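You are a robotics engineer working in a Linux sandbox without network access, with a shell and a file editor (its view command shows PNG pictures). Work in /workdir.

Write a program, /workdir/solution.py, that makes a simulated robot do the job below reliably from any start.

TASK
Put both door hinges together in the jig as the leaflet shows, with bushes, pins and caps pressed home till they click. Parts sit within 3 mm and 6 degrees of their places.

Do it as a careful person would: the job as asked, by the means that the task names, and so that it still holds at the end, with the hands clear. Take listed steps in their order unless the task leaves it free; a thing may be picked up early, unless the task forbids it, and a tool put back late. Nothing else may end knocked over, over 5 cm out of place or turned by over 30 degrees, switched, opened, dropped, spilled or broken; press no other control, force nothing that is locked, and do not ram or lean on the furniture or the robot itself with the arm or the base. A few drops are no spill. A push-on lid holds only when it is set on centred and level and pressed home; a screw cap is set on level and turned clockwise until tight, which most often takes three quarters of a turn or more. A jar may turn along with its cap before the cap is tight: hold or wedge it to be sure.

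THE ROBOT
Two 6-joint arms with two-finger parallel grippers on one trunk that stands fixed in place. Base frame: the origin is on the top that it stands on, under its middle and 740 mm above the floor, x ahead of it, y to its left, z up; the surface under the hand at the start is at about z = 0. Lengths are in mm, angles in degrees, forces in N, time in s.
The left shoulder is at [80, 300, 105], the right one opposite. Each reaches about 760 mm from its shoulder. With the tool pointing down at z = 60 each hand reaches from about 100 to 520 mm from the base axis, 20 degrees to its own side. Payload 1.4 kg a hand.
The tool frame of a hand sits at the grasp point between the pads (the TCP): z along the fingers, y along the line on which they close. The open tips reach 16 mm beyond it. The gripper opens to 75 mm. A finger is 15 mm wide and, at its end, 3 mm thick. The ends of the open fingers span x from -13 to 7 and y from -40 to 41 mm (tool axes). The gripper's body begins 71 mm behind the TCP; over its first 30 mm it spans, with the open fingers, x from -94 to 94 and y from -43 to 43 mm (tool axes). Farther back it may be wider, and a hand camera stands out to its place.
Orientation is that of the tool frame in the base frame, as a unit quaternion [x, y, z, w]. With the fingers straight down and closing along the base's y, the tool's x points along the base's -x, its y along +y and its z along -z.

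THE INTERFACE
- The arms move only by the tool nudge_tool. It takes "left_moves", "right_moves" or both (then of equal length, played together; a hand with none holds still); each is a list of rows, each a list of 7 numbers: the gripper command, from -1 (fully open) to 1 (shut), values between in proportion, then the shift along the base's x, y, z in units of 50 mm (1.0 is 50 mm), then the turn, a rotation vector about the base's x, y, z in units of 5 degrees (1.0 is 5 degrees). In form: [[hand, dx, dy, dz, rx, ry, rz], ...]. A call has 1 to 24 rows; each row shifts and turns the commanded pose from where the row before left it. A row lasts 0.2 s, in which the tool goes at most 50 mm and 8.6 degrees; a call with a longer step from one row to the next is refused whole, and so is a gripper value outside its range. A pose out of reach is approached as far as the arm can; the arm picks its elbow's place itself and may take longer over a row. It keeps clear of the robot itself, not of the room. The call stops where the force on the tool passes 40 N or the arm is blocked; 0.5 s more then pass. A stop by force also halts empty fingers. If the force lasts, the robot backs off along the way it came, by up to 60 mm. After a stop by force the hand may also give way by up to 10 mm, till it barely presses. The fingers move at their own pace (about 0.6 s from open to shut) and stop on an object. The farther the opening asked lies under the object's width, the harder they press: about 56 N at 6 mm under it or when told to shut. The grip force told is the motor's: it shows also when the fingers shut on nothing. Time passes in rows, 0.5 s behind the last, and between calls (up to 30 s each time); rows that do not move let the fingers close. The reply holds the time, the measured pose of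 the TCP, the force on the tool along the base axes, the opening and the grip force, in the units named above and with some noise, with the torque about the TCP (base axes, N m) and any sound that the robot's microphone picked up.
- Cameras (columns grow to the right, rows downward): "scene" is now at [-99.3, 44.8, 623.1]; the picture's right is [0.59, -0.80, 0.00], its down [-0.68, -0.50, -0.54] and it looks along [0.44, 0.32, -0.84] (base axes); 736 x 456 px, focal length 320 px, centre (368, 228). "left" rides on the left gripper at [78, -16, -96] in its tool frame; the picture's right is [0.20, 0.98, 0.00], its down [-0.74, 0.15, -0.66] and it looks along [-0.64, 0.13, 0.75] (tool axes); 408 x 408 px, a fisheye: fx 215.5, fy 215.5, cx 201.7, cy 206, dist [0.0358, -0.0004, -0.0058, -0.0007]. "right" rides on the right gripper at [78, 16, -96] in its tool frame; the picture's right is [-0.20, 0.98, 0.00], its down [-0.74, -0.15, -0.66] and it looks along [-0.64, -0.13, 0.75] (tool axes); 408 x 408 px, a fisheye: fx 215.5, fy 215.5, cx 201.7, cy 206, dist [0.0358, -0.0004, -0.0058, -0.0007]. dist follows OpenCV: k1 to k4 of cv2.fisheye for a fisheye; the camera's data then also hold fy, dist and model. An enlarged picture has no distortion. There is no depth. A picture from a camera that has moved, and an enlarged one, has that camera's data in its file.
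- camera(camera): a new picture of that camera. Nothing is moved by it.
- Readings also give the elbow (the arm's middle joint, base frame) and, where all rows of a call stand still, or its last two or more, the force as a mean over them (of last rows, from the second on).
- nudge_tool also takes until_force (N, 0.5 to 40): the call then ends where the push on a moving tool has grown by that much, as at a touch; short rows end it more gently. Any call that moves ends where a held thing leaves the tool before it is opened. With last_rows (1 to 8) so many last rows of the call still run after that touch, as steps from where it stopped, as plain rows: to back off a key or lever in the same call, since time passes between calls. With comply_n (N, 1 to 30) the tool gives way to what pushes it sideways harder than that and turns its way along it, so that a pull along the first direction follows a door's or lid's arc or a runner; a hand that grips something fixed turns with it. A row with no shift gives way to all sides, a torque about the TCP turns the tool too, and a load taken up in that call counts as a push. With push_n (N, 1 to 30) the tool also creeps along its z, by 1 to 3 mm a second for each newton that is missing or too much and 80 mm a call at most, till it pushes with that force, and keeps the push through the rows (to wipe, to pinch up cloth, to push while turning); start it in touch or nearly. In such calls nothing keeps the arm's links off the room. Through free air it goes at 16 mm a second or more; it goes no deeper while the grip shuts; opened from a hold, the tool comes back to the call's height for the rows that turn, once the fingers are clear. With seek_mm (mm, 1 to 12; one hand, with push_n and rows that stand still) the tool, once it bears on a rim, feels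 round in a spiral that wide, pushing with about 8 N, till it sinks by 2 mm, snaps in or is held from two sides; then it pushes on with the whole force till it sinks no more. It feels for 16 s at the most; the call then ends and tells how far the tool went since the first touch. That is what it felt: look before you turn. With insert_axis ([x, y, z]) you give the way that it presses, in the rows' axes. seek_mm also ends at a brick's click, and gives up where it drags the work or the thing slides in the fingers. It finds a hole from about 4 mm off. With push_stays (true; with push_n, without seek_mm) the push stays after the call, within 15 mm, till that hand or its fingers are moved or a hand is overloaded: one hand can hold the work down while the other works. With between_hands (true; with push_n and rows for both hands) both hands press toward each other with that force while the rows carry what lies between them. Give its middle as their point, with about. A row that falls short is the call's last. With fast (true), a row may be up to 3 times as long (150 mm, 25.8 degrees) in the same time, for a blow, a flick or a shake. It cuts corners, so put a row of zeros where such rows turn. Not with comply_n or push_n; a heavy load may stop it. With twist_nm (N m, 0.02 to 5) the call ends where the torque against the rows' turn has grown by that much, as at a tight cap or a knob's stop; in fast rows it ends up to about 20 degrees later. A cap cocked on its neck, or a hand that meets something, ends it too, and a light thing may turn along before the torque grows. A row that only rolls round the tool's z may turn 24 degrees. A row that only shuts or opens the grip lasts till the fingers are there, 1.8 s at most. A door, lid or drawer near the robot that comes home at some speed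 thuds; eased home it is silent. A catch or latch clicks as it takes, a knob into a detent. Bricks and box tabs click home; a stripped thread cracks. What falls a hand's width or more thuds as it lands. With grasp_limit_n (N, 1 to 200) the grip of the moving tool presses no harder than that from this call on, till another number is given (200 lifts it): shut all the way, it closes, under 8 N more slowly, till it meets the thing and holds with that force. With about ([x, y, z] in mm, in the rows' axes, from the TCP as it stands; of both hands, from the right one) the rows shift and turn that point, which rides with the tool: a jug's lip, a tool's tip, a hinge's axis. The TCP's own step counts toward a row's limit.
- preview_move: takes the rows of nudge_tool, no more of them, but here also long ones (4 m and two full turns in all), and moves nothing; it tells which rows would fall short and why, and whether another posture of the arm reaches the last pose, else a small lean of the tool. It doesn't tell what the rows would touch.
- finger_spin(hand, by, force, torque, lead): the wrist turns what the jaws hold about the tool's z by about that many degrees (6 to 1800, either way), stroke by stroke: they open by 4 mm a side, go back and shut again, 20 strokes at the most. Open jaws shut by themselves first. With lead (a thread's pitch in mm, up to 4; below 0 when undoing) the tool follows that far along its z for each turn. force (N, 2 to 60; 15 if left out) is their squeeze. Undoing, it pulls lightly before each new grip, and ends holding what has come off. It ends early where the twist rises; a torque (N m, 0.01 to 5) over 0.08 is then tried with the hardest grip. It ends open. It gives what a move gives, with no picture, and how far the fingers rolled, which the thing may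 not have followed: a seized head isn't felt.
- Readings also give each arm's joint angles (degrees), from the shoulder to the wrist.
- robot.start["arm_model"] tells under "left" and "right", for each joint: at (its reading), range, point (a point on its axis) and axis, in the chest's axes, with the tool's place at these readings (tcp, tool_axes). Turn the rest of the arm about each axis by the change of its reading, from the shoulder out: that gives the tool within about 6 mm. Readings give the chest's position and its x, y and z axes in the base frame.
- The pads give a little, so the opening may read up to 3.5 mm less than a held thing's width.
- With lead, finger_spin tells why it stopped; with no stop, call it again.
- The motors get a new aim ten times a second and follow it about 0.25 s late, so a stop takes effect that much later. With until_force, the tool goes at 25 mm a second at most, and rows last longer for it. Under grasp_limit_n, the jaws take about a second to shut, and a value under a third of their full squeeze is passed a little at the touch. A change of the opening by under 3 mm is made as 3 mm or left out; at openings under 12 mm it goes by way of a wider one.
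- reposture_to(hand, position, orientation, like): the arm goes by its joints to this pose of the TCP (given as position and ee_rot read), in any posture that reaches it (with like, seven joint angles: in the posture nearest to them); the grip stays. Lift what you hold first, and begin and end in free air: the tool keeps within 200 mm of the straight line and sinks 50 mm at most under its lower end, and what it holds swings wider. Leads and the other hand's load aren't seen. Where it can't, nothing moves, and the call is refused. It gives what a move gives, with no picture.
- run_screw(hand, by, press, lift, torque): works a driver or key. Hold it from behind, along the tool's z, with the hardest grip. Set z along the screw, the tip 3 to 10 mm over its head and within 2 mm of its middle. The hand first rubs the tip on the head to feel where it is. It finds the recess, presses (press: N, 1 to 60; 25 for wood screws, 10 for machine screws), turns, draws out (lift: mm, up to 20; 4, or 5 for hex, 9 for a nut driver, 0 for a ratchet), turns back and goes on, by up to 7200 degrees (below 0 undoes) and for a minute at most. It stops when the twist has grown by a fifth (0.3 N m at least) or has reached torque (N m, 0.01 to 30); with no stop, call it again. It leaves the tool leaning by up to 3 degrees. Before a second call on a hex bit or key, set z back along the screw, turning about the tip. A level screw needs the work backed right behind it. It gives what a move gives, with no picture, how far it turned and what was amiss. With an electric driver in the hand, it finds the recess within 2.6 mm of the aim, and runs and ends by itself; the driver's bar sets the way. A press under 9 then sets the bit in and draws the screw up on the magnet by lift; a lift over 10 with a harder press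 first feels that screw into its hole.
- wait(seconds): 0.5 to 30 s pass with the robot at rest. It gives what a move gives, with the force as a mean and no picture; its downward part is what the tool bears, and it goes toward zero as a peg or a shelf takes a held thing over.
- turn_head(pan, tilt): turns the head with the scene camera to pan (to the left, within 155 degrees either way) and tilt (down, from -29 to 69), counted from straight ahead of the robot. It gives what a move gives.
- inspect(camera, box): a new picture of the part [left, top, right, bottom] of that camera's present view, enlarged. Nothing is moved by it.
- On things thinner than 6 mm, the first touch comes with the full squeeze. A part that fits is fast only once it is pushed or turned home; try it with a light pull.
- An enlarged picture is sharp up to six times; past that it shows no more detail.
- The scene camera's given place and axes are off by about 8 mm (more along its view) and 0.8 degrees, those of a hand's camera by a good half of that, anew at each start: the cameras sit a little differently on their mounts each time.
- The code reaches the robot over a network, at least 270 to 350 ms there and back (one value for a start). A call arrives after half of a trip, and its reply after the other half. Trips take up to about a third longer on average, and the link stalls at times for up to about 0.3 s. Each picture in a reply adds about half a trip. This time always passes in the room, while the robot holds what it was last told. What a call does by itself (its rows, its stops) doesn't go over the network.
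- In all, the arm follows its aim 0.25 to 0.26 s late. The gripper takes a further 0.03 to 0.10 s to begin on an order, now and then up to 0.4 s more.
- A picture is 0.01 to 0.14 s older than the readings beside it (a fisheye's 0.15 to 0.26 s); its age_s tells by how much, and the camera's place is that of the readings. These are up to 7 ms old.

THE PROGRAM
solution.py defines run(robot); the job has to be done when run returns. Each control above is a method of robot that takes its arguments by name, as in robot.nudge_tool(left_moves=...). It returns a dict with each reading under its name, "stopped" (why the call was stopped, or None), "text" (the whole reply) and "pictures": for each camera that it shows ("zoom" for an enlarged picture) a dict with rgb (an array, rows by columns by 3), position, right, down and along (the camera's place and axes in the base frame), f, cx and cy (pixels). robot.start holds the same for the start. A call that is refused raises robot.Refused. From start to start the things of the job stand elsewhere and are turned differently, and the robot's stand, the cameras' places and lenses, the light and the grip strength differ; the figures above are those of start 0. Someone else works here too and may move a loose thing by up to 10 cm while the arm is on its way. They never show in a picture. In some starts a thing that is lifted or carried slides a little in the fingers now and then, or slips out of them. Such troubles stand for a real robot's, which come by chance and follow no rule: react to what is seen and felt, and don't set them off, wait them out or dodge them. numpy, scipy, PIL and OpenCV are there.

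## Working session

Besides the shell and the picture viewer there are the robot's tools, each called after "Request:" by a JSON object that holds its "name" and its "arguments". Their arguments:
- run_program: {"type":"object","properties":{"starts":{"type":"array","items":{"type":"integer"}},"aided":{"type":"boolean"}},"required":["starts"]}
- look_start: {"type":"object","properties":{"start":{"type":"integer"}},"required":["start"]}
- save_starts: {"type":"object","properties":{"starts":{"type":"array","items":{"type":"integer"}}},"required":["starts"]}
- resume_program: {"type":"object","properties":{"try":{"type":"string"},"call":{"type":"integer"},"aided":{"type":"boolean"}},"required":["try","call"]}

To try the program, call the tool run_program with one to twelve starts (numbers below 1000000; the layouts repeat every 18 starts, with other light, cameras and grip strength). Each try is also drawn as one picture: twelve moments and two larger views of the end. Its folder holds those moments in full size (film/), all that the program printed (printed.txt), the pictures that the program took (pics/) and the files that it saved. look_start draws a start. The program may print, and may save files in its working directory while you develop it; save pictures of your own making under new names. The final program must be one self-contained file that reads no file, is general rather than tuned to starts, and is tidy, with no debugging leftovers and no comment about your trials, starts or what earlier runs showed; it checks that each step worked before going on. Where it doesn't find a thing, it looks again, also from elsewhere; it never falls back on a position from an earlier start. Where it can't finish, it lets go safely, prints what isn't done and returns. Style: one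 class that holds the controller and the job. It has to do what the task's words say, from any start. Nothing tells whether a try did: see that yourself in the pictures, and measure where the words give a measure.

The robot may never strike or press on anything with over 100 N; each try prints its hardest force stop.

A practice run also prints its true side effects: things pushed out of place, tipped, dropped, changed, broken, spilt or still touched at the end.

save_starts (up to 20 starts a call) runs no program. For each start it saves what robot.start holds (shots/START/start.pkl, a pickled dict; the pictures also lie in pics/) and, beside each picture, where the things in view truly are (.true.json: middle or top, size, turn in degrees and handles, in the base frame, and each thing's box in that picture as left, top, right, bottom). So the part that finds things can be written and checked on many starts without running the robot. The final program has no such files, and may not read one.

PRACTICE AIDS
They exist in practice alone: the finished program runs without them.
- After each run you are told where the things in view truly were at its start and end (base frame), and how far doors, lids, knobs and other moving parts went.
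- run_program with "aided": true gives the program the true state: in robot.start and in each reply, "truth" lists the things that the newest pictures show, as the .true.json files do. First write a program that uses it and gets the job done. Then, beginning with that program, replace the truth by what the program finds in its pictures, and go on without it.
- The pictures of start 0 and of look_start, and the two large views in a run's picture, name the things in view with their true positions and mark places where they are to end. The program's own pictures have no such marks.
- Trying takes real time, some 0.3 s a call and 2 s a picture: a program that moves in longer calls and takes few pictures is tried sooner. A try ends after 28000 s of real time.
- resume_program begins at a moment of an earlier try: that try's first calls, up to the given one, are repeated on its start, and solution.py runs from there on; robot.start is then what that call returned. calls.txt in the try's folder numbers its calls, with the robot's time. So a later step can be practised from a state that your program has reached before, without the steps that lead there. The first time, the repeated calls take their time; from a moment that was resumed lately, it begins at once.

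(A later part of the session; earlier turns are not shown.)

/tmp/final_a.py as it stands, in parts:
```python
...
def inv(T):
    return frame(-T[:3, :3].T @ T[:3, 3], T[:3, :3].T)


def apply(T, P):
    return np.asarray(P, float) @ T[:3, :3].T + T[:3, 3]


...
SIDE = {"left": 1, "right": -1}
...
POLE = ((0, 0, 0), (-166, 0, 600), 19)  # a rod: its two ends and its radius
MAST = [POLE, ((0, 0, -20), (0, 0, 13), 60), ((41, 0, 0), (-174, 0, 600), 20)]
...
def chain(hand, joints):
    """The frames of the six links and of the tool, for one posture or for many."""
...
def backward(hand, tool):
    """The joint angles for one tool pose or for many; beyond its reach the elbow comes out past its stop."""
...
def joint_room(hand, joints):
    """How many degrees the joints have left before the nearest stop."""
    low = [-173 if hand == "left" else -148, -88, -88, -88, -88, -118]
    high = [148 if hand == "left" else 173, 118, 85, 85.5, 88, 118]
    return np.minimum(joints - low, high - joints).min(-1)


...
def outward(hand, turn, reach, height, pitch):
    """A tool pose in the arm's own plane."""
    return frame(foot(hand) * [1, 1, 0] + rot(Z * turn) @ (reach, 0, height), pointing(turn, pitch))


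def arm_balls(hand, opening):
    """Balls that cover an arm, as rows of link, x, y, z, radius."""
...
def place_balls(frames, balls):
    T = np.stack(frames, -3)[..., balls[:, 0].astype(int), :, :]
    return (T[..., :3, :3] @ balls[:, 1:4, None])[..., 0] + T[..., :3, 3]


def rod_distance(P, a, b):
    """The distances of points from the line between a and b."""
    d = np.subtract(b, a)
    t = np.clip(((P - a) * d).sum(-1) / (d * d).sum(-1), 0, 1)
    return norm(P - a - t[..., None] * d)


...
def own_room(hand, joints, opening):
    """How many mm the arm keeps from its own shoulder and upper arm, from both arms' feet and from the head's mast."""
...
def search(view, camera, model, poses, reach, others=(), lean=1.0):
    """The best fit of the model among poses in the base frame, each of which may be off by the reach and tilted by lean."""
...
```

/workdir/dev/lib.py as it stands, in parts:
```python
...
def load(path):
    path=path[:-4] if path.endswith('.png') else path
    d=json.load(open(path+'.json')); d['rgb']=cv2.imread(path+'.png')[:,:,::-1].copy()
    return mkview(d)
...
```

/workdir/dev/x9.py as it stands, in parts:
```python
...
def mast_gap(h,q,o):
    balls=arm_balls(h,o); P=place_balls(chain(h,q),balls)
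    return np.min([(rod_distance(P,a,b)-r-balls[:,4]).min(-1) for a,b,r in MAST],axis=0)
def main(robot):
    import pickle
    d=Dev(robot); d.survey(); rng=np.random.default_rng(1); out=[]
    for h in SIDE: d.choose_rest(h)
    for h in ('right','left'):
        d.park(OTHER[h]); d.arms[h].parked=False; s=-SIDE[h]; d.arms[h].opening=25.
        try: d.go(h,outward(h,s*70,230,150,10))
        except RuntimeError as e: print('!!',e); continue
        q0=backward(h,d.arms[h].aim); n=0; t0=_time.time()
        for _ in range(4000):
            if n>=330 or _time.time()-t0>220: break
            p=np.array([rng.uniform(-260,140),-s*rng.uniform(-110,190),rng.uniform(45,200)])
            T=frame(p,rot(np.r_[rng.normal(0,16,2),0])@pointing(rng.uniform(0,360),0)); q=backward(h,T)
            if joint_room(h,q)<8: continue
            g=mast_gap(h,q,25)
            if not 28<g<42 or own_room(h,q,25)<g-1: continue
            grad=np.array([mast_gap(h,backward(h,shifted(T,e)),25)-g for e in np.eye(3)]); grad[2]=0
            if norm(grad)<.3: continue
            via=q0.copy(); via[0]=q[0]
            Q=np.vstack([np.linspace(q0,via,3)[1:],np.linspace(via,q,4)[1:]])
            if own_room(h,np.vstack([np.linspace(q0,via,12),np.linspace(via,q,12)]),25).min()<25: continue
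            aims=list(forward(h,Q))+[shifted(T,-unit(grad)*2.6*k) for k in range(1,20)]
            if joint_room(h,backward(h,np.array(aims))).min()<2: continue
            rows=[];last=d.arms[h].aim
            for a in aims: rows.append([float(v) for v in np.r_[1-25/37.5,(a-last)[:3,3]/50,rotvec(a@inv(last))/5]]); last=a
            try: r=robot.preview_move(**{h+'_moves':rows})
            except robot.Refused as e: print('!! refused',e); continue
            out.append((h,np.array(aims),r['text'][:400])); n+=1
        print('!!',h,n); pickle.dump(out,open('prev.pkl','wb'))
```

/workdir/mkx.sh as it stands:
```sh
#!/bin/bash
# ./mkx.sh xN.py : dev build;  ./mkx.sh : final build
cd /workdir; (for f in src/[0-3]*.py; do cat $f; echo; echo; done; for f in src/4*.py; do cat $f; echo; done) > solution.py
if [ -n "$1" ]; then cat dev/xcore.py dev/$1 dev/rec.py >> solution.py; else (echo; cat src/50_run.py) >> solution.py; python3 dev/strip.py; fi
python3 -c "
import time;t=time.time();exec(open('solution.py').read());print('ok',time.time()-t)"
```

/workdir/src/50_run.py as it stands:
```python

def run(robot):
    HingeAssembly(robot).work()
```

Request:
{"name": "run_program", "arguments": {"starts": [1]}}

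```text
start 1: the program ran to its end; ended at 61 s after 75 calls; force stops 0; side effects: none; picture: runs/043_start1/film.png
truly, at the start (base frame, mm): body leaf middle [286.0, 191.0, 22.0], turned -93.0 degrees; forked door leaf middle [26.0, 162.0, 33.0], turned -68.0 degrees; stop roller middle [210.0, -361.0, 28.0], turned 120.0 degrees; body leaf middle [289.0, 295.0, 22.0], turned -125.0 degrees; forked door leaf middle [152.0, 156.0, 33.0], turned -55.0 degrees; stop roller middle [279.0, -320.0, 28.0], turned 120.0 degrees; hinge bush middle [235.0, -404.0, 36.0], turned 120.0 degrees; hinge pin middle [260.0, -447.0, 32.0], turned 120.0 degrees; roller cap middle [185.0, -317.0, 29.0], turned 120.0 degrees; hinge bush middle [304.0, -364.0, 36.0], turned 120.0 degrees; hinge pin middle [329.0, -407.0, 32.0], turned 120.0 degrees; roller cap middle [254.0, -277.0, 29.0], turned 120.0 degrees; hinge parts board middle [257.0, -362.0, 15.0], turned -60.0 degrees; leaflet middle [510.0, -56.0, 133.0], turned -95.0 degrees; work gloves middle [549.0, -512.0, 13.0], turned -98.0 degrees
truly, at the end (base frame, mm): body leaf middle [286.0, 191.0, 22.0], turned -93.0 degrees; forked door leaf middle [26.0, 162.0, 33.0], turned -68.0 degrees; stop roller middle [210.0, -361.0, 28.0], turned 120.0 degrees; body leaf middle [289.0, 295.0, 22.0], turned -125.0 degrees; forked door leaf middle [152.0, 156.0, 33.0], turned -55.0 degrees; stop roller middle [279.0, -320.0, 28.0], turned 120.0 degrees; hinge bush middle [235.0, -404.0, 36.0], turned 120.0 degrees; hinge pin middle [260.0, -447.0, 32.0], turned 120.0 degrees; roller cap middle [185.0, -317.0, 29.0], turned 120.0 degrees; hinge bush middle [304.0, -364.0, 36.0], turned 120.0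 degrees; hinge pin middle [329.0, -407.0, 32.0], turned 120.0 degrees; roller cap middle [254.0, -277.0, 29.0], turned 120.0 degrees; leaflet middle [510.0, -56.0, 133.0], turned -95.0 degrees
!! right 26
!! left 25
real 35 s, cpu 9 s, 76 calls
```

```bash
cd /workdir; sed -i 's/range(4000)/range(60000)/' dev/x9.py; ./mkx.sh x9.py
```

```text
ok 0.8282256126403809
```

Request:
{"name": "run_program", "arguments": {"starts": [1]}}

```text
start 1: the program ran to its end; ended at 330 s after 684 calls; force stops 0; side effects: none; picture: runs/044_start1/film.png
truly, at the start (base frame, mm): body leaf middle [286.0, 191.0, 22.0], turned -93.0 degrees; forked door leaf middle [26.0, 162.0, 33.0], turned -68.0 degrees; stop roller middle [210.0, -361.0, 28.0], turned 120.0 degrees; body leaf middle [289.0, 295.0, 22.0], turned -125.0 degrees; forked door leaf middle [152.0, 156.0, 33.0], turned -55.0 degrees; stop roller middle [279.0, -320.0, 28.0], turned 120.0 degrees; hinge bush middle [235.0, -404.0, 36.0], turned 120.0 degrees; hinge pin middle [260.0, -447.0, 32.0], turned 120.0 degrees; roller cap middle [185.0, -317.0, 29.0], turned 120.0 degrees; hinge bush middle [304.0, -364.0, 36.0], turned 120.0 degrees; hinge pin middle [329.0, -407.0, 32.0], turned 120.0 degrees; roller cap middle [254.0, -277.0, 29.0], turned 120.0 degrees; hinge parts board middle [257.0, -362.0, 15.0], turned -60.0 degrees; leaflet middle [510.0, -56.0, 133.0], turned -95.0 degrees; work gloves middle [549.0, -512.0, 13.0], turned -98.0 degrees
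truly, at the end (base frame, mm): body leaf middle [286.0, 191.0, 22.0], turned -93.0 degrees; forked door leaf middle [26.0, 162.0, 33.0], turned -68.0 degrees; stop roller middle [210.0, -361.0, 28.0], turned 120.0 degrees; body leaf middle [289.0, 295.0, 22.0], turned -125.0 degrees; forked door leaf middle [152.0, 156.0, 33.0], turned -55.0 degrees; stop roller middle [279.0, -320.0, 28.0], turned 120.0 degrees; hinge bush middle [235.0, -404.0, 36.0], turned 120.0 degrees; hinge pin middle [260.0, -447.0, 32.0], turned 120.0 degrees; roller cap middle [185.0, -317.0, 29.0], turned 120.0 degrees; hinge bush middle [304.0, -364.0, 36.0], turned 120.0 degrees; hinge pin middle [329.0, -407.0, 32.0], turned 120.0 degrees; roller cap middle [254.0, -277.0, 29.0], turned 120.0 degrees; leaflet middle [510.0, -56.0, 133.0], turned -95.0 degrees
!! right 330
!! left 330
real 173 s, cpu 35 s, 685 calls
```

```bash
cd /workdir/dev; cat > t23.py <<'E'
from lib import *
import re,collections
D=pickle.load(open('/workdir/runs/044_start1/prev.pkl','rb')); B=[]; why=collections.Counter()
def gaps(h,q,o):
    balls=arm_balls(h,o); P=place_balls(chain(h,q),balls)
    return np.array([rod_distance(P,a,b)-r-balls[:,4] for a,b,r in MAST]),balls
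for h,aims,t in D:
    m=re.search(r"\(row (\d+): ([^;]*); short by ([\d.]+) mm and ([\d.]+)",t)
    why[(m[2][:40],int(m[1])>6) if m else None]+=1
    if m and 'body' in m[2] and int(m[1])>6: B.append((h,backward(h,aims[int(m[1])-2]),backward(h,aims[int(m[1])-1]),float(m[3])))
print(why); pickle.dump(B,open('mastB.pkl','wb'))
G=collections.defaultdict(list)
for h,a,b,s in B:
    g,balls=gaps(h,(a+b)/2,25); m,k=np.unravel_index(g.argmin(),g.shape); x=balls[k].astype(int); x[2]=abs(x[2]); G[(int(m),tuple(x.tolist()))].append(g.min())
for k,v in sorted(G.items()): print(k,len(v),np.percentile(v,[0,25,50,75,100]).round(0))
E
python t23.py | cut -c1-300
```

```text
Counter({("the arm would meet the robot's body", True): 504, None: 156})
(0, (6, 86, 19, -112, 15)) 5 [-12. -12.  -7.  -7.  -2.]
(1, (6, 0, 13, 12, 7)) 63 [-15.  -4.  -3.  -1.   3.]
(2, (6, -79, 27, -73, 21)) 133 [-16. -10.  -8.  -6.  -0.]
(2, (6, -70, 33, -86, 15)) 2 [-12. -11. -11. -10. -10.]
(2, (6, -56, 21, -42, 10)) 2 [-8. -8. -7. -7. -7.]
(2, (6, -40, 33, -86, 15)) 5 [-12.  -8.  -6.  -5.  -3.]
(2, (6, -37, 19, -18, 7)) 20 [-16. -12. -10.  -5.   2.]
(2, (6, -15, 16, -3, 6)) 6 [-7. -0.  3.  7.  8.]
(2, (6, -7, 33, -86, 15)) 10 [-12. -11. -10.  -7.  -3.]
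(2, (6, 0, 13, 12, 7)) 92 [-15.  -9.  -6.  -2.  10.]
(2, (6, 1, 25, -65, 15)) 8 [-13. -10.  -6.  -4.   1.]
(2, (6, 86, 19, -112, 15)) 158 [-15. -10.  -8.  -6.  13.]
```

```bash
cd /workdir/dev; python - <<'E'
from lib import *
for r,z,p in((200,90,5),(190,100,0),(200,110,10),(180,100,10),(210,100,0)):
    q=backward('right',outward('right',120,r,z,p)); print(r,z,p,q,own_room('right',q,25),joint_room('right',q))
s=open('x9.py').read()
s=s.replace("outward(h,s*70,230,150,10)","outward(h,s*120,200,100,5)").replace("via=q0.copy(); via[0]=q[0]","via=(q0+q)/2; via[0]=q[0] if abs(q[0])<135 else via[0]")
s=s.replace("if joint_room(h,q)<8: continue","if joint_room(h,q)<6 or abs(q[0])<100: continue").replace("if not 28<g<42","if not 30<g<42").replace(",25).min()<25: continue",",25).min()<28: continue")
open('x9.py','w').write(s)
E
cd ..; ./mkx.sh x9.py
```

```text
200 90 5 [120.   -10.34  31.27  64.07  -0.     0.  ] 9.901110381821155 21.43322031477524
190 100 0 [120.    -8.03  27.73  70.3   -0.    -0.  ] 5.790802920517677 15.202397461811358
200 110 10 [120.   -15.51  30.43  65.08  -0.     0.  ] 16.88248134639698 20.419158444879145
180 100 10 [120.   -20.04  35.79  64.26  -0.     0.  ] 31.822058589457754 21.241694478708297
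210 100 0 [120.    -3.62  23.79  69.83  -0.    -0.  ] -9.829915886657503 15.673763787973229
ok 0.6172404289245605
```

Request:
{"name": "run_program", "arguments": {"starts": [1]}}

```text
start 1: the program ran to its end; ended at 28 s after 18 calls; force stops 0; side effects: none; picture: runs/045_start1/film.png
truly, at the start (base frame, mm): body leaf middle [286.0, 191.0, 22.0], turned -93.0 degrees; forked door leaf middle [26.0, 162.0, 33.0], turned -68.0 degrees; stop roller middle [210.0, -361.0, 28.0], turned 120.0 degrees; body leaf middle [289.0, 295.0, 22.0], turned -125.0 degrees; forked door leaf middle [152.0, 156.0, 33.0], turned -55.0 degrees; stop roller middle [279.0, -320.0, 28.0], turned 120.0 degrees; hinge bush middle [235.0, -404.0, 36.0], turned 120.0 degrees; hinge pin middle [260.0, -447.0, 32.0], turned 120.0 degrees; roller cap middle [185.0, -317.0, 29.0], turned 120.0 degrees; hinge bush middle [304.0, -364.0, 36.0], turned 120.0 degrees; hinge pin middle [329.0, -407.0, 32.0], turned 120.0 degrees; roller cap middle [254.0, -277.0, 29.0], turned 120.0 degrees; hinge parts board middle [257.0, -362.0, 15.0], turned -60.0 degrees; leaflet middle [510.0, -56.0, 133.0], turned -95.0 degrees; work gloves middle [549.0, -512.0, 13.0], turned -98.0 degrees
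truly, at the end (base frame, mm): body leaf middle [286.0, 191.0, 22.0], turned -93.0 degrees; forked door leaf middle [26.0, 162.0, 33.0], turned -68.0 degrees; stop roller middle [210.0, -361.0, 28.0], turned 120.0 degrees; body leaf middle [289.0, 295.0, 22.0], turned -125.0 degrees; forked door leaf middle [152.0, 156.0, 33.0], turned -55.0 degrees; stop roller middle [279.0, -320.0, 28.0], turned 120.0 degrees; hinge bush middle [235.0, -404.0, 36.0], turned 120.0 degrees; hinge pin middle [260.0, -447.0, 32.0], turned 120.0 degrees; roller cap middle [185.0, -317.0, 29.0], turned 120.0 degrees; hinge bush middle [304.0, -364.0, 36.0], turned 120.0 degrees; hinge pin middle [329.0, -407.0, 32.0], turned 120.0 degrees; roller cap middle [254.0, -277.0, 29.0], turned 120.0 degrees
!! the right arm has no room there
!! the left arm has no room there
real 19 s, cpu 8 s, 19 calls
```

```bash
cd /workdir/dev; sed -i "s#D=pickle.load(open('/workdir/runs/044_start1/prev.pkl','rb'))#D=[x for r in sys.argv[1:] for x in pickle.load(open('/workdir/runs/%s_start1/prev.pkl'%r,'rb'))]#" t23.py; python t23.py 045 | cut -c1-300
```

```text
Traceback (most recent call last):
  File "/workdir/dev/t23.py", line 3, in <module>
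    D=[x for r in sys.argv[1:] for x in pickle.load(open('/workdir/runs/%s_start1/prev.pkl'%r,'rb'))]; B=[]; why=collections.Counter()
                                                    ~~~~^^^^^^^^^^^^^^^^^^^^^^^^^^^^^^^^^^^^^^^^^^^
FileNotFoundError: [Errno 2] No such file or directory: '/workdir/runs/045_start1/prev.pkl'
```

```bash
cd /workdir/dev; python - <<'E'
from lib import *
for r,z,p in((170,100,10),(170,100,14),(175,95,15),(180,100,20),(165,100,8),(190,100,22)):
    q=backward('right',outward('right',120,r,z,p)); print(r,z,p,q,own_room('right',q,25),joint_room('right',q))
E
sed -i 's/outward(h,s\*120,200,100,5)/outward(h,s*120,175,100,12)/' x9.py; cd ..; ./mkx.sh x9.py
```

```text
170 100 10 [120.   -22.4   37.25  65.15  -0.     0.  ] 25.33467865683457 20.350095425320788
170 100 14 [120.   -26.47  39.67  62.8   -0.     0.  ] 20.863612338187565 22.697366926414368
175 95 15 [120.   -26.29  40.77  60.51   0.    -0.  ] 20.73412746163848 24.98788050712153
180 100 20 [120.   -30.24  42.23  58.01  -0.     0.  ] 19.074258379028606 27.49244514454483
165 100 8 [120.   -21.56  36.79  66.78   0.     0.  ] 24.208409803304846 18.723208239221094
190 100 22 [120.   -29.85  42.41  55.45   0.     0.  ] 19.41932574244997 30.054021650222793
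ok 0.6545219421386719
```

```bash
cd /workdir/dev; python - <<'E'
s=open('x9.py').read()
s=s.replace("outward(h,s*120,175,100,12)","outward(h,s*120,178,100,10)")
s=s.replace("if not 30<g<42 or own_room(h,q,25)<g-1: continue","if not 30<g<42 or own_room(h,q,25)<10: continue")
s=s.replace("if own_room(h,np.vstack([np.linspace(q0,via,12),np.linspace(via,q,12)]),25).min()<28: continue","W=np.vstack([np.linspace(q0,via,12),np.linspace(via,q,12)])\n            if own_room(h,W,25).min()<6 or mast_gap(h,W,25).min()<27: continue")
s=s.replace("rng.uniform(45,200)])","rng.uniform(45,140)])")
open('x9.py','w').write(s)
E
cd ..; ./mkx.sh x9.py
```

```text
ok 0.5710642337799072
```

Request:
{"name": "run_program", "arguments": {"starts": [1]}}

```text
start 1: the program ran to its end; ended at 332 s after 686 calls; force stops 0; side effects: none; picture: runs/046_start1/film.png
truly, at the start (base frame, mm): body leaf middle [286.0, 191.0, 22.0], turned -93.0 degrees; forked door leaf middle [26.0, 162.0, 33.0], turned -68.0 degrees; stop roller middle [210.0, -361.0, 28.0], turned 120.0 degrees; body leaf middle [289.0, 295.0, 22.0], turned -125.0 degrees; forked door leaf middle [152.0, 156.0, 33.0], turned -55.0 degrees; stop roller middle [279.0, -320.0, 28.0], turned 120.0 degrees; hinge bush middle [235.0, -404.0, 36.0], turned 120.0 degrees; hinge pin middle [260.0, -447.0, 32.0], turned 120.0 degrees; roller cap middle [185.0, -317.0, 29.0], turned 120.0 degrees; hinge bush middle [304.0, -364.0, 36.0], turned 120.0 degrees; hinge pin middle [329.0, -407.0, 32.0], turned 120.0 degrees; roller cap middle [254.0, -277.0, 29.0], turned 120.0 degrees; hinge parts board middle [257.0, -362.0, 15.0], turned -60.0 degrees; leaflet middle [510.0, -56.0, 133.0], turned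 -95.0 degrees; work gloves middle [549.0, -512.0, 13.0], turned -98.0 degrees
truly, at the end (base frame, mm): body leaf middle [286.0, 191.0, 22.0], turned -93.0 degrees; forked door leaf middle [26.0, 162.0, 33.0], turned -68.0 degrees; stop roller middle [210.0, -361.0, 28.0], turned 120.0 degrees; body leaf middle [289.0, 295.0, 22.0], turned -125.0 degrees; forked door leaf middle [152.0, 156.0, 33.0], turned -55.0 degrees; stop roller middle [279.0, -320.0, 28.0], turned 120.0 degrees; hinge bush middle [235.0, -404.0, 36.0], turned 120.0 degrees; hinge pin middle [260.0, -447.0, 32.0], turned 120.0 degrees; roller cap middle [185.0, -317.0, 29.0], turned 120.0 degrees; hinge bush middle [304.0, -364.0, 36.0], turned 120.0 degrees; hinge pin middle [329.0, -407.0, 32.0], turned 120.0 degrees; roller cap middle [254.0, -277.0, 29.0], turned 120.0 degrees
!! right 330
!! left 330
real 166 s, cpu 29 s, 687 calls
```

```bash
cd /workdir/dev; python t23.py 046 | cut -c1-300; cat > t24.py <<'E'
"""fit the mast and the balls to the previews' boundary"""
from lib import *
import re
from scipy.optimize import least_squares
D=[x for r in('044','046') for x in pickle.load(open('/workdir/runs/%s_start1/prev.pkl'%r,'rb'))]; B=[];F=[]
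for h,aims,t in D:
    m=re.search(r"\(row (\d+): ([^;]*); short by ([\d.]+) mm and ([\d.]+)",t)
    if m and 'body' in m[2] and int(m[1])>6: B.append((h,(backward(h,aims[int(m[1])-2])+backward(h,aims[int(m[1])-1]))/2))
    if not m: F.append((h,backward(h,aims[-1])))
pickle.dump((B,F),open('mastB.pkl','wb'))
# the wrist's place against the pole, where no gripper ball is near
for h,q in B[::1]:
    balls=arm_balls(h,25); P=place_balls(chain(h,q),balls); G=np.array([rod_distance(P,a,b)-r-balls[:,4] for a,b,r in MAST]).min(0)
    grip=G[balls[:,0]==6].min()
    if grip>6 and np.random.rand()<.22: 
        fr=chain(h,q); a,b=np.array(POLE[0],float),np.array(POLE[1],float); k=np.argmin(np.where(balls[:,0]<6,G,99)); t=((P[k]-a)@(b-a))/((b-a)@(b-a)); c=a+t*(b-a)
        print(h[0],q.round(0),'own %.0f grip %.0f'%(own_room(h,q,25),grip),'ball',balls[k].astype(int),'%.0f'%G[k],'pole pt in link',apply(inv(fr[int(balls[k,0])]),c).round(0),'z %.0f'%c[2])
E
python t24.py | cut -c1-200 | head -60
```

```text
Counter({("the arm would meet the robot's body", True): 551, None: 109})
(0, (3, 0, 0, 0, 38)) 108 [-16.  -4.  -3.  -0.  10.]
(0, (4, 0, 0, 40, 38)) 120 [-17. -11.  -6.   2.  17.]
(0, (6, -79, 27, -73, 21)) 46 [-16. -10.  -5.   3.  13.]
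(0, (6, -40, 33, -86, 15)) 3 [-14. -11.  -8.   2.  12.]
(0, (6, -37, 19, -18, 7)) 3 [-10.  -8.  -7.  -5.  -4.]
(0, (6, -7, 33, -86, 15)) 8 [-11.  -9.  -7.  -3.   7.]
(0, (6, 0, 13, 12, 7)) 7 [-5.  4.  7. 10. 13.]
(0, (6, 1, 25, -65, 15)) 6 [-17. -10.  -4.  -3.   0.]
(0, (6, 86, 19, -112, 15)) 23 [-17. -14. -11.  -6.  -3.]
(1, (6, 0, 13, 12, 7)) 21 [-5. -3.  0.  1. 14.]
(2, (4, 0, 0, 40, 38)) 100 [-2. 12. 14. 17. 20.]
(2, (6, -79, 27, -73, 21)) 51 [-16.  -5.  -3.   4.  14.]
(2, (6, -37, 19, -18, 7)) 1 [15. 15. 15. 15. 15.]
(2, (6, -7, 33, -86, 15)) 2 [11. 11. 11. 11. 11.]
(2, (6, 0, 13, 12, 7)) 9 [-8. -6. -5. -1. 11.]
(2, (6, 1, 25, -65, 15)) 2 [ 4.  6.  8. 10. 13.]
(2, (6, 86, 19, -112, 15)) 41 [-9. -5. -4. -3.  1.]
l [-78.  22.   1.  70. -28. -43.] own 7 grip 7 ball [  6   0 -13  12   7] 25 pole pt in link [54. 13. 37.] z 86
r [124.  10.  21.  75.  27. -84.] own -3 grip 29 ball [ 3  0  0  0 38] -3 pole pt in link [-13. -49.  17.] z 298
r [111. -16.  48.  44.  37.  34.] own 16 grip 44 ball [ 4  0  0 40 38] 16 pole pt in link [ 24. -13. 115.] z 206
r [112. -13.  35.  70.   6. -24.] own 14 grip 30 ball [ 4  0  0 40 38] 14 pole pt in link [  7.   6. 118.] z 239
r [129.  15.  -3.  78.   8.  90.] own 4 grip 36 ball [ 3  0  0  0 38] 4 pole pt in link [-14. -59.  -5.] z 379
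r [124.  14.  21.  63.  16.   9.] own -3 grip 39 ball [ 3  0  0  0 38] -3 pole pt in link [-12. -52.   4.] z 280
r [127.  14.   7.  79.  27. -26.] own 0 grip 48 ball [ 3  0  0  0 38] 0 pole pt in link [-12. -56.  -4.] z 342
r [114. -15.  32.  68.   3.  32.] own 16 grip 26 ball [ 4  0  0 40 38] 16 pole pt in link [ 15.  -3. 118.] z 265
r [114. -17.  30.  63.  24. -75.] own 16 grip 28 ball [ 4  0  0 40 38] 16 pole pt in link [ 30.  -5. 115.] z 288
r [112. -15.  44.  53.  26. -99.] own 15 grip 31 ball [ 4  0  0 40 38] 15 pole pt in link [ 18.  -7. 117.] z 219
r [118.  -7.  36.  64.   4.  81.] own 7 grip 24 ball [ 4  0  0 40 38] 7 pole pt in link [ -7. -34.  94.] z 225
r [111. -17.  46.  43.  24.   0.] own 11 grip 11 ball [ 4  0  0 40 38] 11 pole pt in link [ 31.  -7. 109.] z 223
r [112. -15.  39.  61.   2.  70.] own 14 grip 17 ball [ 4  0  0 40 38] 14 pole pt in link [ 15.   5. 117.] z 234
r [112. -11.  35.  74. -11.  59.] own 14 grip 30 ball [ 4  0  0 40 38] 14 pole pt in link [ -4.   1. 117.] z 229
r [123.  16.  16.  77.   3.  29.] own -8 grip 11 ball [ 3  0  0  0 38] -8 pole pt in link [ -9. -48.  -9.] z 292
r [108. -10.  40.  66.   3. -94.] own 10 grip 37 ball [ 4  0  0 40 38] 10 pole pt in link [  4.  20. 115.] z 204
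r [120.  -6.  29.  67.  -0. -33.] own 0 grip 18 ball [ 4  0  0 40 38] 0 pole pt in link [ -1. -36.  85.] z 258
r [121.  -8.  42.  21.  33. -50.] own -6 grip 32 ball [ 4  0  0 40 38] -6 pole pt in link [-13. -41.  67.] z 248
r [122.  16.  27.  42.  40.  27.] own -4 grip 51 ball [ 3  0  0  0 38] -4 pole pt in link [ -9. -51.  12.] z 248
r [118.  -7.  33.  71.  -3. -51.] own 10 grip 39 ball [ 4  0  0 40 38] 10 pole pt in link [ -5. -33.  98.] z 236
r [106.  -9.  39.  73.  -1.  99.] own 13 grip 53 ball [ 4  0  0 40 38] 13 pole pt in link [ -2.  30. 118.] z 204
r [119.  -5.  32.  65.  19. -57.] own 0 grip 45 ball [ 4  0  0 40 38] 0 pole pt in link [-16. -32.  85.] z 236
r [118.  -9.  35.  69.  11. -23.] own 15 grip 42 ball [ 4  0  0 40 38] 15 pole pt in link [ -9. -28. 105.] z 236
r [123.  11.  24.  77. -14. -26.] own -6 grip 14 ball [ 3  0  0  0 38] -6 pole pt in link [-15. -45.  18.] z 283
r [115. -11.  58.  12.  27.  93.] own 13 grip 22 ball [ 4  0  0 40 38] 13 pole pt in link [ 16. -41.  95.] z 182
r [122.  -7.  27.  58.  33. -26.] own -3 grip 44 ball [ 4  0  0 40 38] -3 pole pt in link [-21. -36.  74.] z 280
r [124.   7.  20.  74.  -0.  45.] own -3 grip 10 ball [ 3  0  0  0 38] -3 pole pt in link [-11. -43.  31.] z 314
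l [-124.    9.   19.   45.  -30.   -8.] own -4 grip 42 ball [ 3  0  0  0 38] -4 pole pt in link [ 1. 46. 25.] z 311
l [-118.   -1.   34.   57.  -14.  -81.] own -12 grip 17 ball [ 4  0  0 40 38] -12 pole pt in link [-13.  34.  67.] z 220
l [-127.   12.    6.   69.  -27.   64.] own -0 grip 16 ball [ 3  0  0  0 38] -0 pole pt in link [-11.  55.   8.] z 355
l [-120.   -3.   28.   71.    9.   64.] own -4 grip 16 ball [ 4  0  0 40 38] -4 pole pt in link [-2. 39. 76.] z 245
l [-117.  -17.   33.   60.  -17.  -86.] own 18 grip 21 ball [ 4  0  0 40 38] 18 pole pt in link [ 20.  21. 114.] z 280
l [-120.  -13.   27.   73.   11.  -39.] own 18 grip 19 ball [ 4  0  0 40 38] 18 pole pt in link [ 12.  27. 111.] z 284
l [-122.  -10.   37.   26.  -17. -106.] own -3 grip 19 ball [ 4  0  0 40 38] -3 pole pt in link [-0. 46. 68.] z 279
l [-106.  -12.   25.   78.    1.   -7.] own 15 grip 23 ball [ 4  0  0 40 38] 15 pole pt in link [ 16. -46. 111.] z 274
l [-125.   13.   13.   58.    2.  -39.] own -6 grip 20 ball [ 3  0  0  0 38] -6 pole pt in link [-10.  49.   6.] z 320
l [-123.    9.   23.   66.  -26.  -82.] own -5 grip 40 ball [ 3  0  0  0 38] -5 pole pt in link [-9. 43. 28.] z 294
l [-109.  -17.   42.   53.  -12.  -90.] own 15 grip 16 ball [ 4  0  0 40 38] 15 pole pt in link [ 31. -12. 115.] z 231
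l [-105.  -11.   34.   69.   -8.   27.] own 7 grip 14 ball [ 4  0  0 40 38] 7 pole pt in link [ 18. -38. 107.] z 231
l [-117.  -14.   30.   63.   -7.   -1.] own 7 grip 7 ball [ 4  0  0 40 38] 9 pole pt in link [ 16.  17. 105.] z 282
l [-127.   16.    9.   62.  -30.   49.] own 5 grip 40 ball [ 3  0  0  0 38] 5 pole pt in link [-15.  60.  -9.] z 323
l [-124.   14.   21.   71.   -1.   38.] own -1 grip 20 ball [ 3  0  0  0 38] -1 pole pt in link [-13.  54.   5.] z 285
l [-121.  -10.   24.   77.   17.  -56.] own 12 grip 12 ball [ 4  0  0 40 38] 17 pole pt in link [ 11.  35. 105.] z 292
l [-121.  -13.   35.   51.    0.   68.] own 11 grip 11 ball [ 4  0  0 40 38] 12 pole pt in link [15. 39. 95.] z 267
l [-121.  -12.   27.   69.   -3.   46.] own 17 grip 34 ball [ 4  0  0 40 38] 17 pole pt in link [  7.  36. 104.] z 290
l [-127.   10.    7.   66.  -19.  -90.] own -2 grip 38 ball [ 3  0  0  0 38] -2 pole pt in link [-6. 51. 20.] z 359
l [-119.   -1.   28.   65.  -10.  -31.] own -14 grip 11 ball [ 4  0  0 40 38] -14 pole pt in link [-12.  34.  64.] z 242
l [-121.    3.   21.   69.  -16.  -24.] own -14 grip 17 ball [ 4  0  0 40 38] -14 pole pt in link [-20.  37.  48.] z 258
l [-127.   15.    9.   77.  -27.  -70.] own 4 grip 51 ball [ 3  0  0  0 38] 4 pole pt in link [-13.  59.  -8.] z 332
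l [-110.  -13.   33.   70.    6.   49.] own 11 grip 18 ball [ 4  0  0 40 38] 11 pole pt in link [ 11. -20. 115.] z 252
l [-124.   12.   20.   44.  -12.  -80.] own -4 grip 38 ball [ 3  0  0  0 38] -4 pole pt in link [-6. 51. 15.] z 296
l [-124.   13.   21.   61.   -9.  -25.] own -2 grip 29 ball [ 3  0  0  0 38] -2 pole pt in link [-11.  53.  10.] z 287
l [-119.   -3.   23.   71.   -8.  -32.] own -14 grip 10 ball [ 4  0  0 40 38] -14 pole pt in link [-6. 27. 73.] z 272
l [-112.  -15.   43.   55.   26.   86.] own 15 grip 25 ball [ 4  0  0 40 38] 15 pole pt in link [ 16.  -9. 117.] z 224
l [-121.   -3.   22.   73.   -9.  -47.] own -6 grip 27 ball [ 4  0  0 40 38] -6 pole pt in link [-12.  38.  72.] z 275
l [-118.    5.   35.   42.  -35.   -9.] own -17 grip 27 ball [ 4  0  0 40 38] -17 pole pt in link [-31.  26.  39.] z 199
l [-119.   -6.   30.   69.   10.  -29.] own 1 grip 15 ball [ 4  0  0 40 38] 1 pole pt in link [ 2. 30. 89.] z 248
l [-122.    9.   26.   71.    0.   26.] own -4 grip 28 ball [ 3  0  0  0 38] -4 pole pt in link [-14.  42.  29.] z 281
l [-111.  -15.   36.   66.   11.  -79.] own 14 grip 22 ball [ 4  0  0 40 38] 14 pole pt in link [ 13. -14. 118.] z 246
l [-121.   -7.   24.   75.    2.  -45.] own 7 grip 23 ball [ 4  0  0 40 38] 7 pole pt in link [-2. 37. 91.] z 278
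```

```bash
cd /workdir/dev; cat > t25.py <<'E'
from lib import *
from scipy.optimize import least_squares
B,F=pickle.load(open('mastB.pkl','rb'))
def prep(S):
    out=[]
    for h in SIDE:
        Q=np.array([q for hh,q in S if hh==h]); fr=chain(h,Q); balls=arm_balls(h,25); keep=~((balls[:,0]==4)|((balls[:,0]==3)&(balls[:,1]==0)))
        out.append((fr,place_balls(fr,balls[keep]),balls[keep],own_room(h,Q,25),Q,h))
    return out
PB,PF=prep(B),prep(F)
def room(p,S,mast):
    R=[]
    for fr,P,balls,own,Q,h in S:
        new=np.array([(4,p[0],0,p[1],p[2]),(4,p[3],0,p[4],p[5]),(3,p[6],0,p[7],p[8])]); N=place_balls(fr,new)
        g=np.min([(rod_distance(P,a,b)-r-balls[:,4]).min(-1) for a,b,r in mast],0); w=np.min([(rod_distance(N,a,b)-r-new[:,4]).min(-1) for a,b,r in mast],0)
        R.append(np.c_[g,w])
    return np.vstack(R)
for name,mast in(('now',MAST),('pole only',MAST[:2])):
    p0=np.array([5,35,26,10,72,26,0,0,38.])
    def res(p):
        b=room(p,PB,mast); f=room(p,PF,mast)[:,1]
        e=np.where(b[:,0]<2,np.minimum(b[:,1]+3,0),b.min(1)+3); return np.r_[np.where(e>0,2*e,e),np.minimum(f+3,0),.05*(p-p0)]
    p=least_squares(res,p0,loss='soft_l1',f_scale=3).x; b=room(p,PB,mast)
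    print(name,p.round(0),'all',np.percentile(b.min(1),[0,5,25,50,75,95,99,100]).round(0),'wrist',np.percentile(b[b[:,1]<b[:,0],1],[0,5,25,50,75,95,100]).round(0),'grip',np.percentile(b[b[:,1]>b[:,0],0],[0,5,25,50,75,95,100]).round(0))
    own=np.concatenate([x[3] for x in PB]); Q=np.vstack([x[4] for x in PB]); bad=np.flatnonzero(np.minimum(b.min(1),own)>5); print(len(bad))
    for k in bad[:8]: print('   ',Q[k].round(0),b[k].round(0),own[k].round(0))
E
python t25.py | cut -c1-260
```

```text
now [-11.  50.  21.   1.  78.  24.  -4. -12.  43.] all [-20. -13.  -9.  -6.  -3.   1.   5.  13.] wrist [-20. -14.  -7.  -4.  -2.   1.   5.] grip [-17. -13.  -9.  -7.  -4.   1.  13.]
12
    [-82. -14.  41.  51. -23. -77.] [ 8. 98.] 8.0
    [-89. -38.  59.  33.  -7. -92.] [10. 95.] 10.0
    [-67.  -6.  51.  41. -54. -70.] [  8. 142.] 8.0
    [-88.  -4.  38.  42.  33. -66.] [13. 62.] 13.0
    [-78.  22.   1.  70. -28. -43.] [  7. 136.] 7.0
    [-126.   20.   14.   77.   16.   -1.] [12.  5.] 12.0
    [-97. -25.  44.  51. -24. 112.] [13. 49.] 13.0
    [133.  -9.  41.  47. -28. -65.] [ 5. 68.] 5.0
pole only [-11.  51.  21.  10.  78.  27.  -4. -12.  43.] all [-25. -11.  -5.   1.  13.  20.  23.  28.] wrist [-25. -11.  -6.  -4.  -2.   4.  19.] grip [-17. -10.   1.  10.  16.  21.  28.]
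20
    [-82. -14.  41.  51. -23. -77.] [ 11. 114.] 8.0
    [-89. -38.  59.  33.  -7. -92.] [ 16. 104.] 10.0
    [-67.  -6.  51.  41. -54. -70.] [ 10. 140.] 8.0
    [-88.  -4.  38.  42.  33. -66.] [15. 87.] 13.0
    [-78.  22.   1.  70. -28. -43.] [ 19. 156.] 7.0
    [-106.  -12.   25.   78.    1.   -7.] [28. 10.] 15.0
    [-126.   20.   14.   77.   16.   -1.] [12.  5.] 12.0
    [-103.  -12.   42.   61.  -16.   42.] [26.  7.] 13.0
```

```bash
cd /workdir; head -50 dev/simplan.py | cut -c1-200; head -20 dev/feas.py | cut -c1-200; python - <<'E'
import pickle,numpy as np
L=pickle.load(open('/workdir/dev/layouts.pkl','rb')); print(type(L)); x=L[0]; print(type(x), x if len(str(x))<600 else str(x)[:600])
E
```

```text
from lib import *
exec(''.join(open(f).read()+'\n' for f in sorted(glob.glob('/workdir/src/4*.py'))))
L=pickle.load(open('/workdir/dev/layouts.pkl','rb'))
def world(s):
    r=SimpleNamespace(start=pickle.load(open(f'/workdir/shots/{s}/start.pkl','rb'))); d=HingeAssembly(r); J=flat(*L[s]['jig'][:2],0,L[s]['jig'][2]); sg=(1,)*6
    d.declare('jig',None,J,sg); c={}
    for t in L[s]['things']:
        k={'body leaf':'body','forked door leaf':'fork','hinge parts board':'board','leaflet':'leaflet'}.get(t['name'])
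        if not k: continue
        T=flat(*t['centre'][:2],0,t['yaw'])@frame((0,{'body':-19.5,'fork':18}.get(k,0),0)); n=k if k in('board','leaflet') else '%s %d'%(k,c.setdefault(k,0)); c[k]=c.get(k,0)+1
        d.declare(n,None,T,sg)
    if 'leaflet' not in d.nodes: d.declare('leaflet',None,J@frame((0,340,0)),sg)
    for k,x,z in(('cap',-75,22),('roller',-25,22),('bush',25,22),('pin',75,5)):
        for i,y in enumerate((-40,40)): d.declare('%s %d'%(k,i),None,d.pose('board')@frame((x,y,z)),sg)
    return d
if __name__=='__main__':
  for s in map(int,sys.argv[1:]):
    d=world(s); J=d.pose('jig'); out=[]; t=time.time()
    for k,p,ways in(('body',(15.5,14.8),[(0,0),(0,35)]),('bush',(15.5,18.6),[(0,8),(0,40)]),('fork',(15.5,10),[(0,0),(-32,0),(-32,30)]),('pin',(15.5,10.5),[(0,0),(0,55)]),('roller',(-12.6,54),[(0,0),(
        for i,x in enumerate(STATIONS):
            n='%s %d'%(k,i); g=d.grips(n); A=d.pose(n); B=J@frame((x,*p))
            a={h:d.cost_at(h,n,g,[A,shifted(A,35*Z)],14) for h in SIDE}; b={h:d.cost_at(h,n,g,[B@frame((0,*w)) for w in ways],7) for h in SIDE}
            c=d.best_carry(n,g,a,b)
            if c.cost<1e9: out.append('%s%s p%.0f w%.0f c%.0f'%(n.replace(' ',''),c.hand[0].upper(),np.degrees(np.arcsin(-c.take[2,0])),c.width,c.cost))
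            else: out.append('%s XX[%s]'%(n,' '.join('%d'%np.isfinite(q[h]).sum() for q in(a,b) for h in SIDE)))
            d.declare(n,None,B,(1,)*6)
    print(s,'%.0fs'%(time.time()-t),' | '.join(out))
from lib import *
exec(''.join(open(f).read()+'\n' for f in sorted(glob.glob('/workdir/src/4*.py'))))
L=pickle.load(open('/workdir/dev/layouts.pkl','rb'))
for s_,j_ in {3:(159.3,-194.2,-45),10:(159.3,-194.2,-45),8:(124.8,-200,-90),12:(124.8,200,-90)}.items(): L[s_]['jig']=j_
def world(s):
    r=SimpleNamespace(start=pickle.load(open(f'/workdir/shots/{s}/start.pkl','rb'))); d=HingeAssembly(r); J=flat(*L[s]['jig'][:2],0,L[s]['jig'][2]); sg=(1,)*6
    d.declare('jig',None,J,sg); c={}
    for t in L[s]['things']:
        k={'body leaf':'body','forked door leaf':'fork','hinge parts board':'board','leaflet':'leaflet'}.get(t['name'])
        if not k: continue
        T=flat(*t['centre'][:2],0,t['yaw'])@frame((0,{'body':-19.5,'fork':18}.get(k,0),0)); n=k if k in('board','leaflet') else '%s %d'%(k,c.setdefault(k,0)); c[k]=c.get(k,0)+1
        d.declare(n,None,T,sg)
    if 'leaflet' not in d.nodes: d.declare('leaflet',None,J@frame((0,340,0)),sg)
    d.wall=np.r_[-J[:3,1],(d.bounds('leaflet')@J[:3,1]).max()]
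    if 'board' in d.nodes:
      for k,(x,z) in BOARD.items():
        for i,y in enumerate((-40,40)): d.declare('%s %d'%(k,i),None,d.pose('board')@frame((x,y,z)),sg)
    G=apply(inv(J),GRID); d.bench=np.float32((G[...,1]>-230)&(G[...,1]<420)&(abs(GRID[...,1])<850)&(foot_gap(GRID)>0)&(norm(GRID)>60))
    for h in SIDE: d.choose_rest(h)
    return d
<class 'dict'>
<class 'dict'> {'jig': (np.int64(218), np.int64(287), 87), 'things': [{'name': 'body leaf', 'centre': [82.0, 121.0, 22.0], 'size': [58.0, 65.0, 44.0], 'yaw': 122.0, 'tilt': 0, 'foot_top_z': [0.0, 44.0]}, {'name': 'forked door leaf', 'centre': [346.0, 115.0, 33.0], 'size': [58.0, 64.0, 65.0], 'yaw': 62.0, 'tilt': 0, 'foot_top_z': [0.0, 65.0]}, {'name': 'stop roller', 'centre': [347.0, 545.0, 28.0], 'size': [24.0, 24.0, 12.0], 'yaw': -89.0, 'tilt': 0, 'foot_top_z': [22.0, 34.0]}, {'name': 'body leaf', 'centre': [136.0, -45.0, 22.0], 'size': [58.0, 65.0, 44.0], 'yaw': 84.0, 'tilt': 0, 'foot_top_z': [0.0, 44.0]}
```

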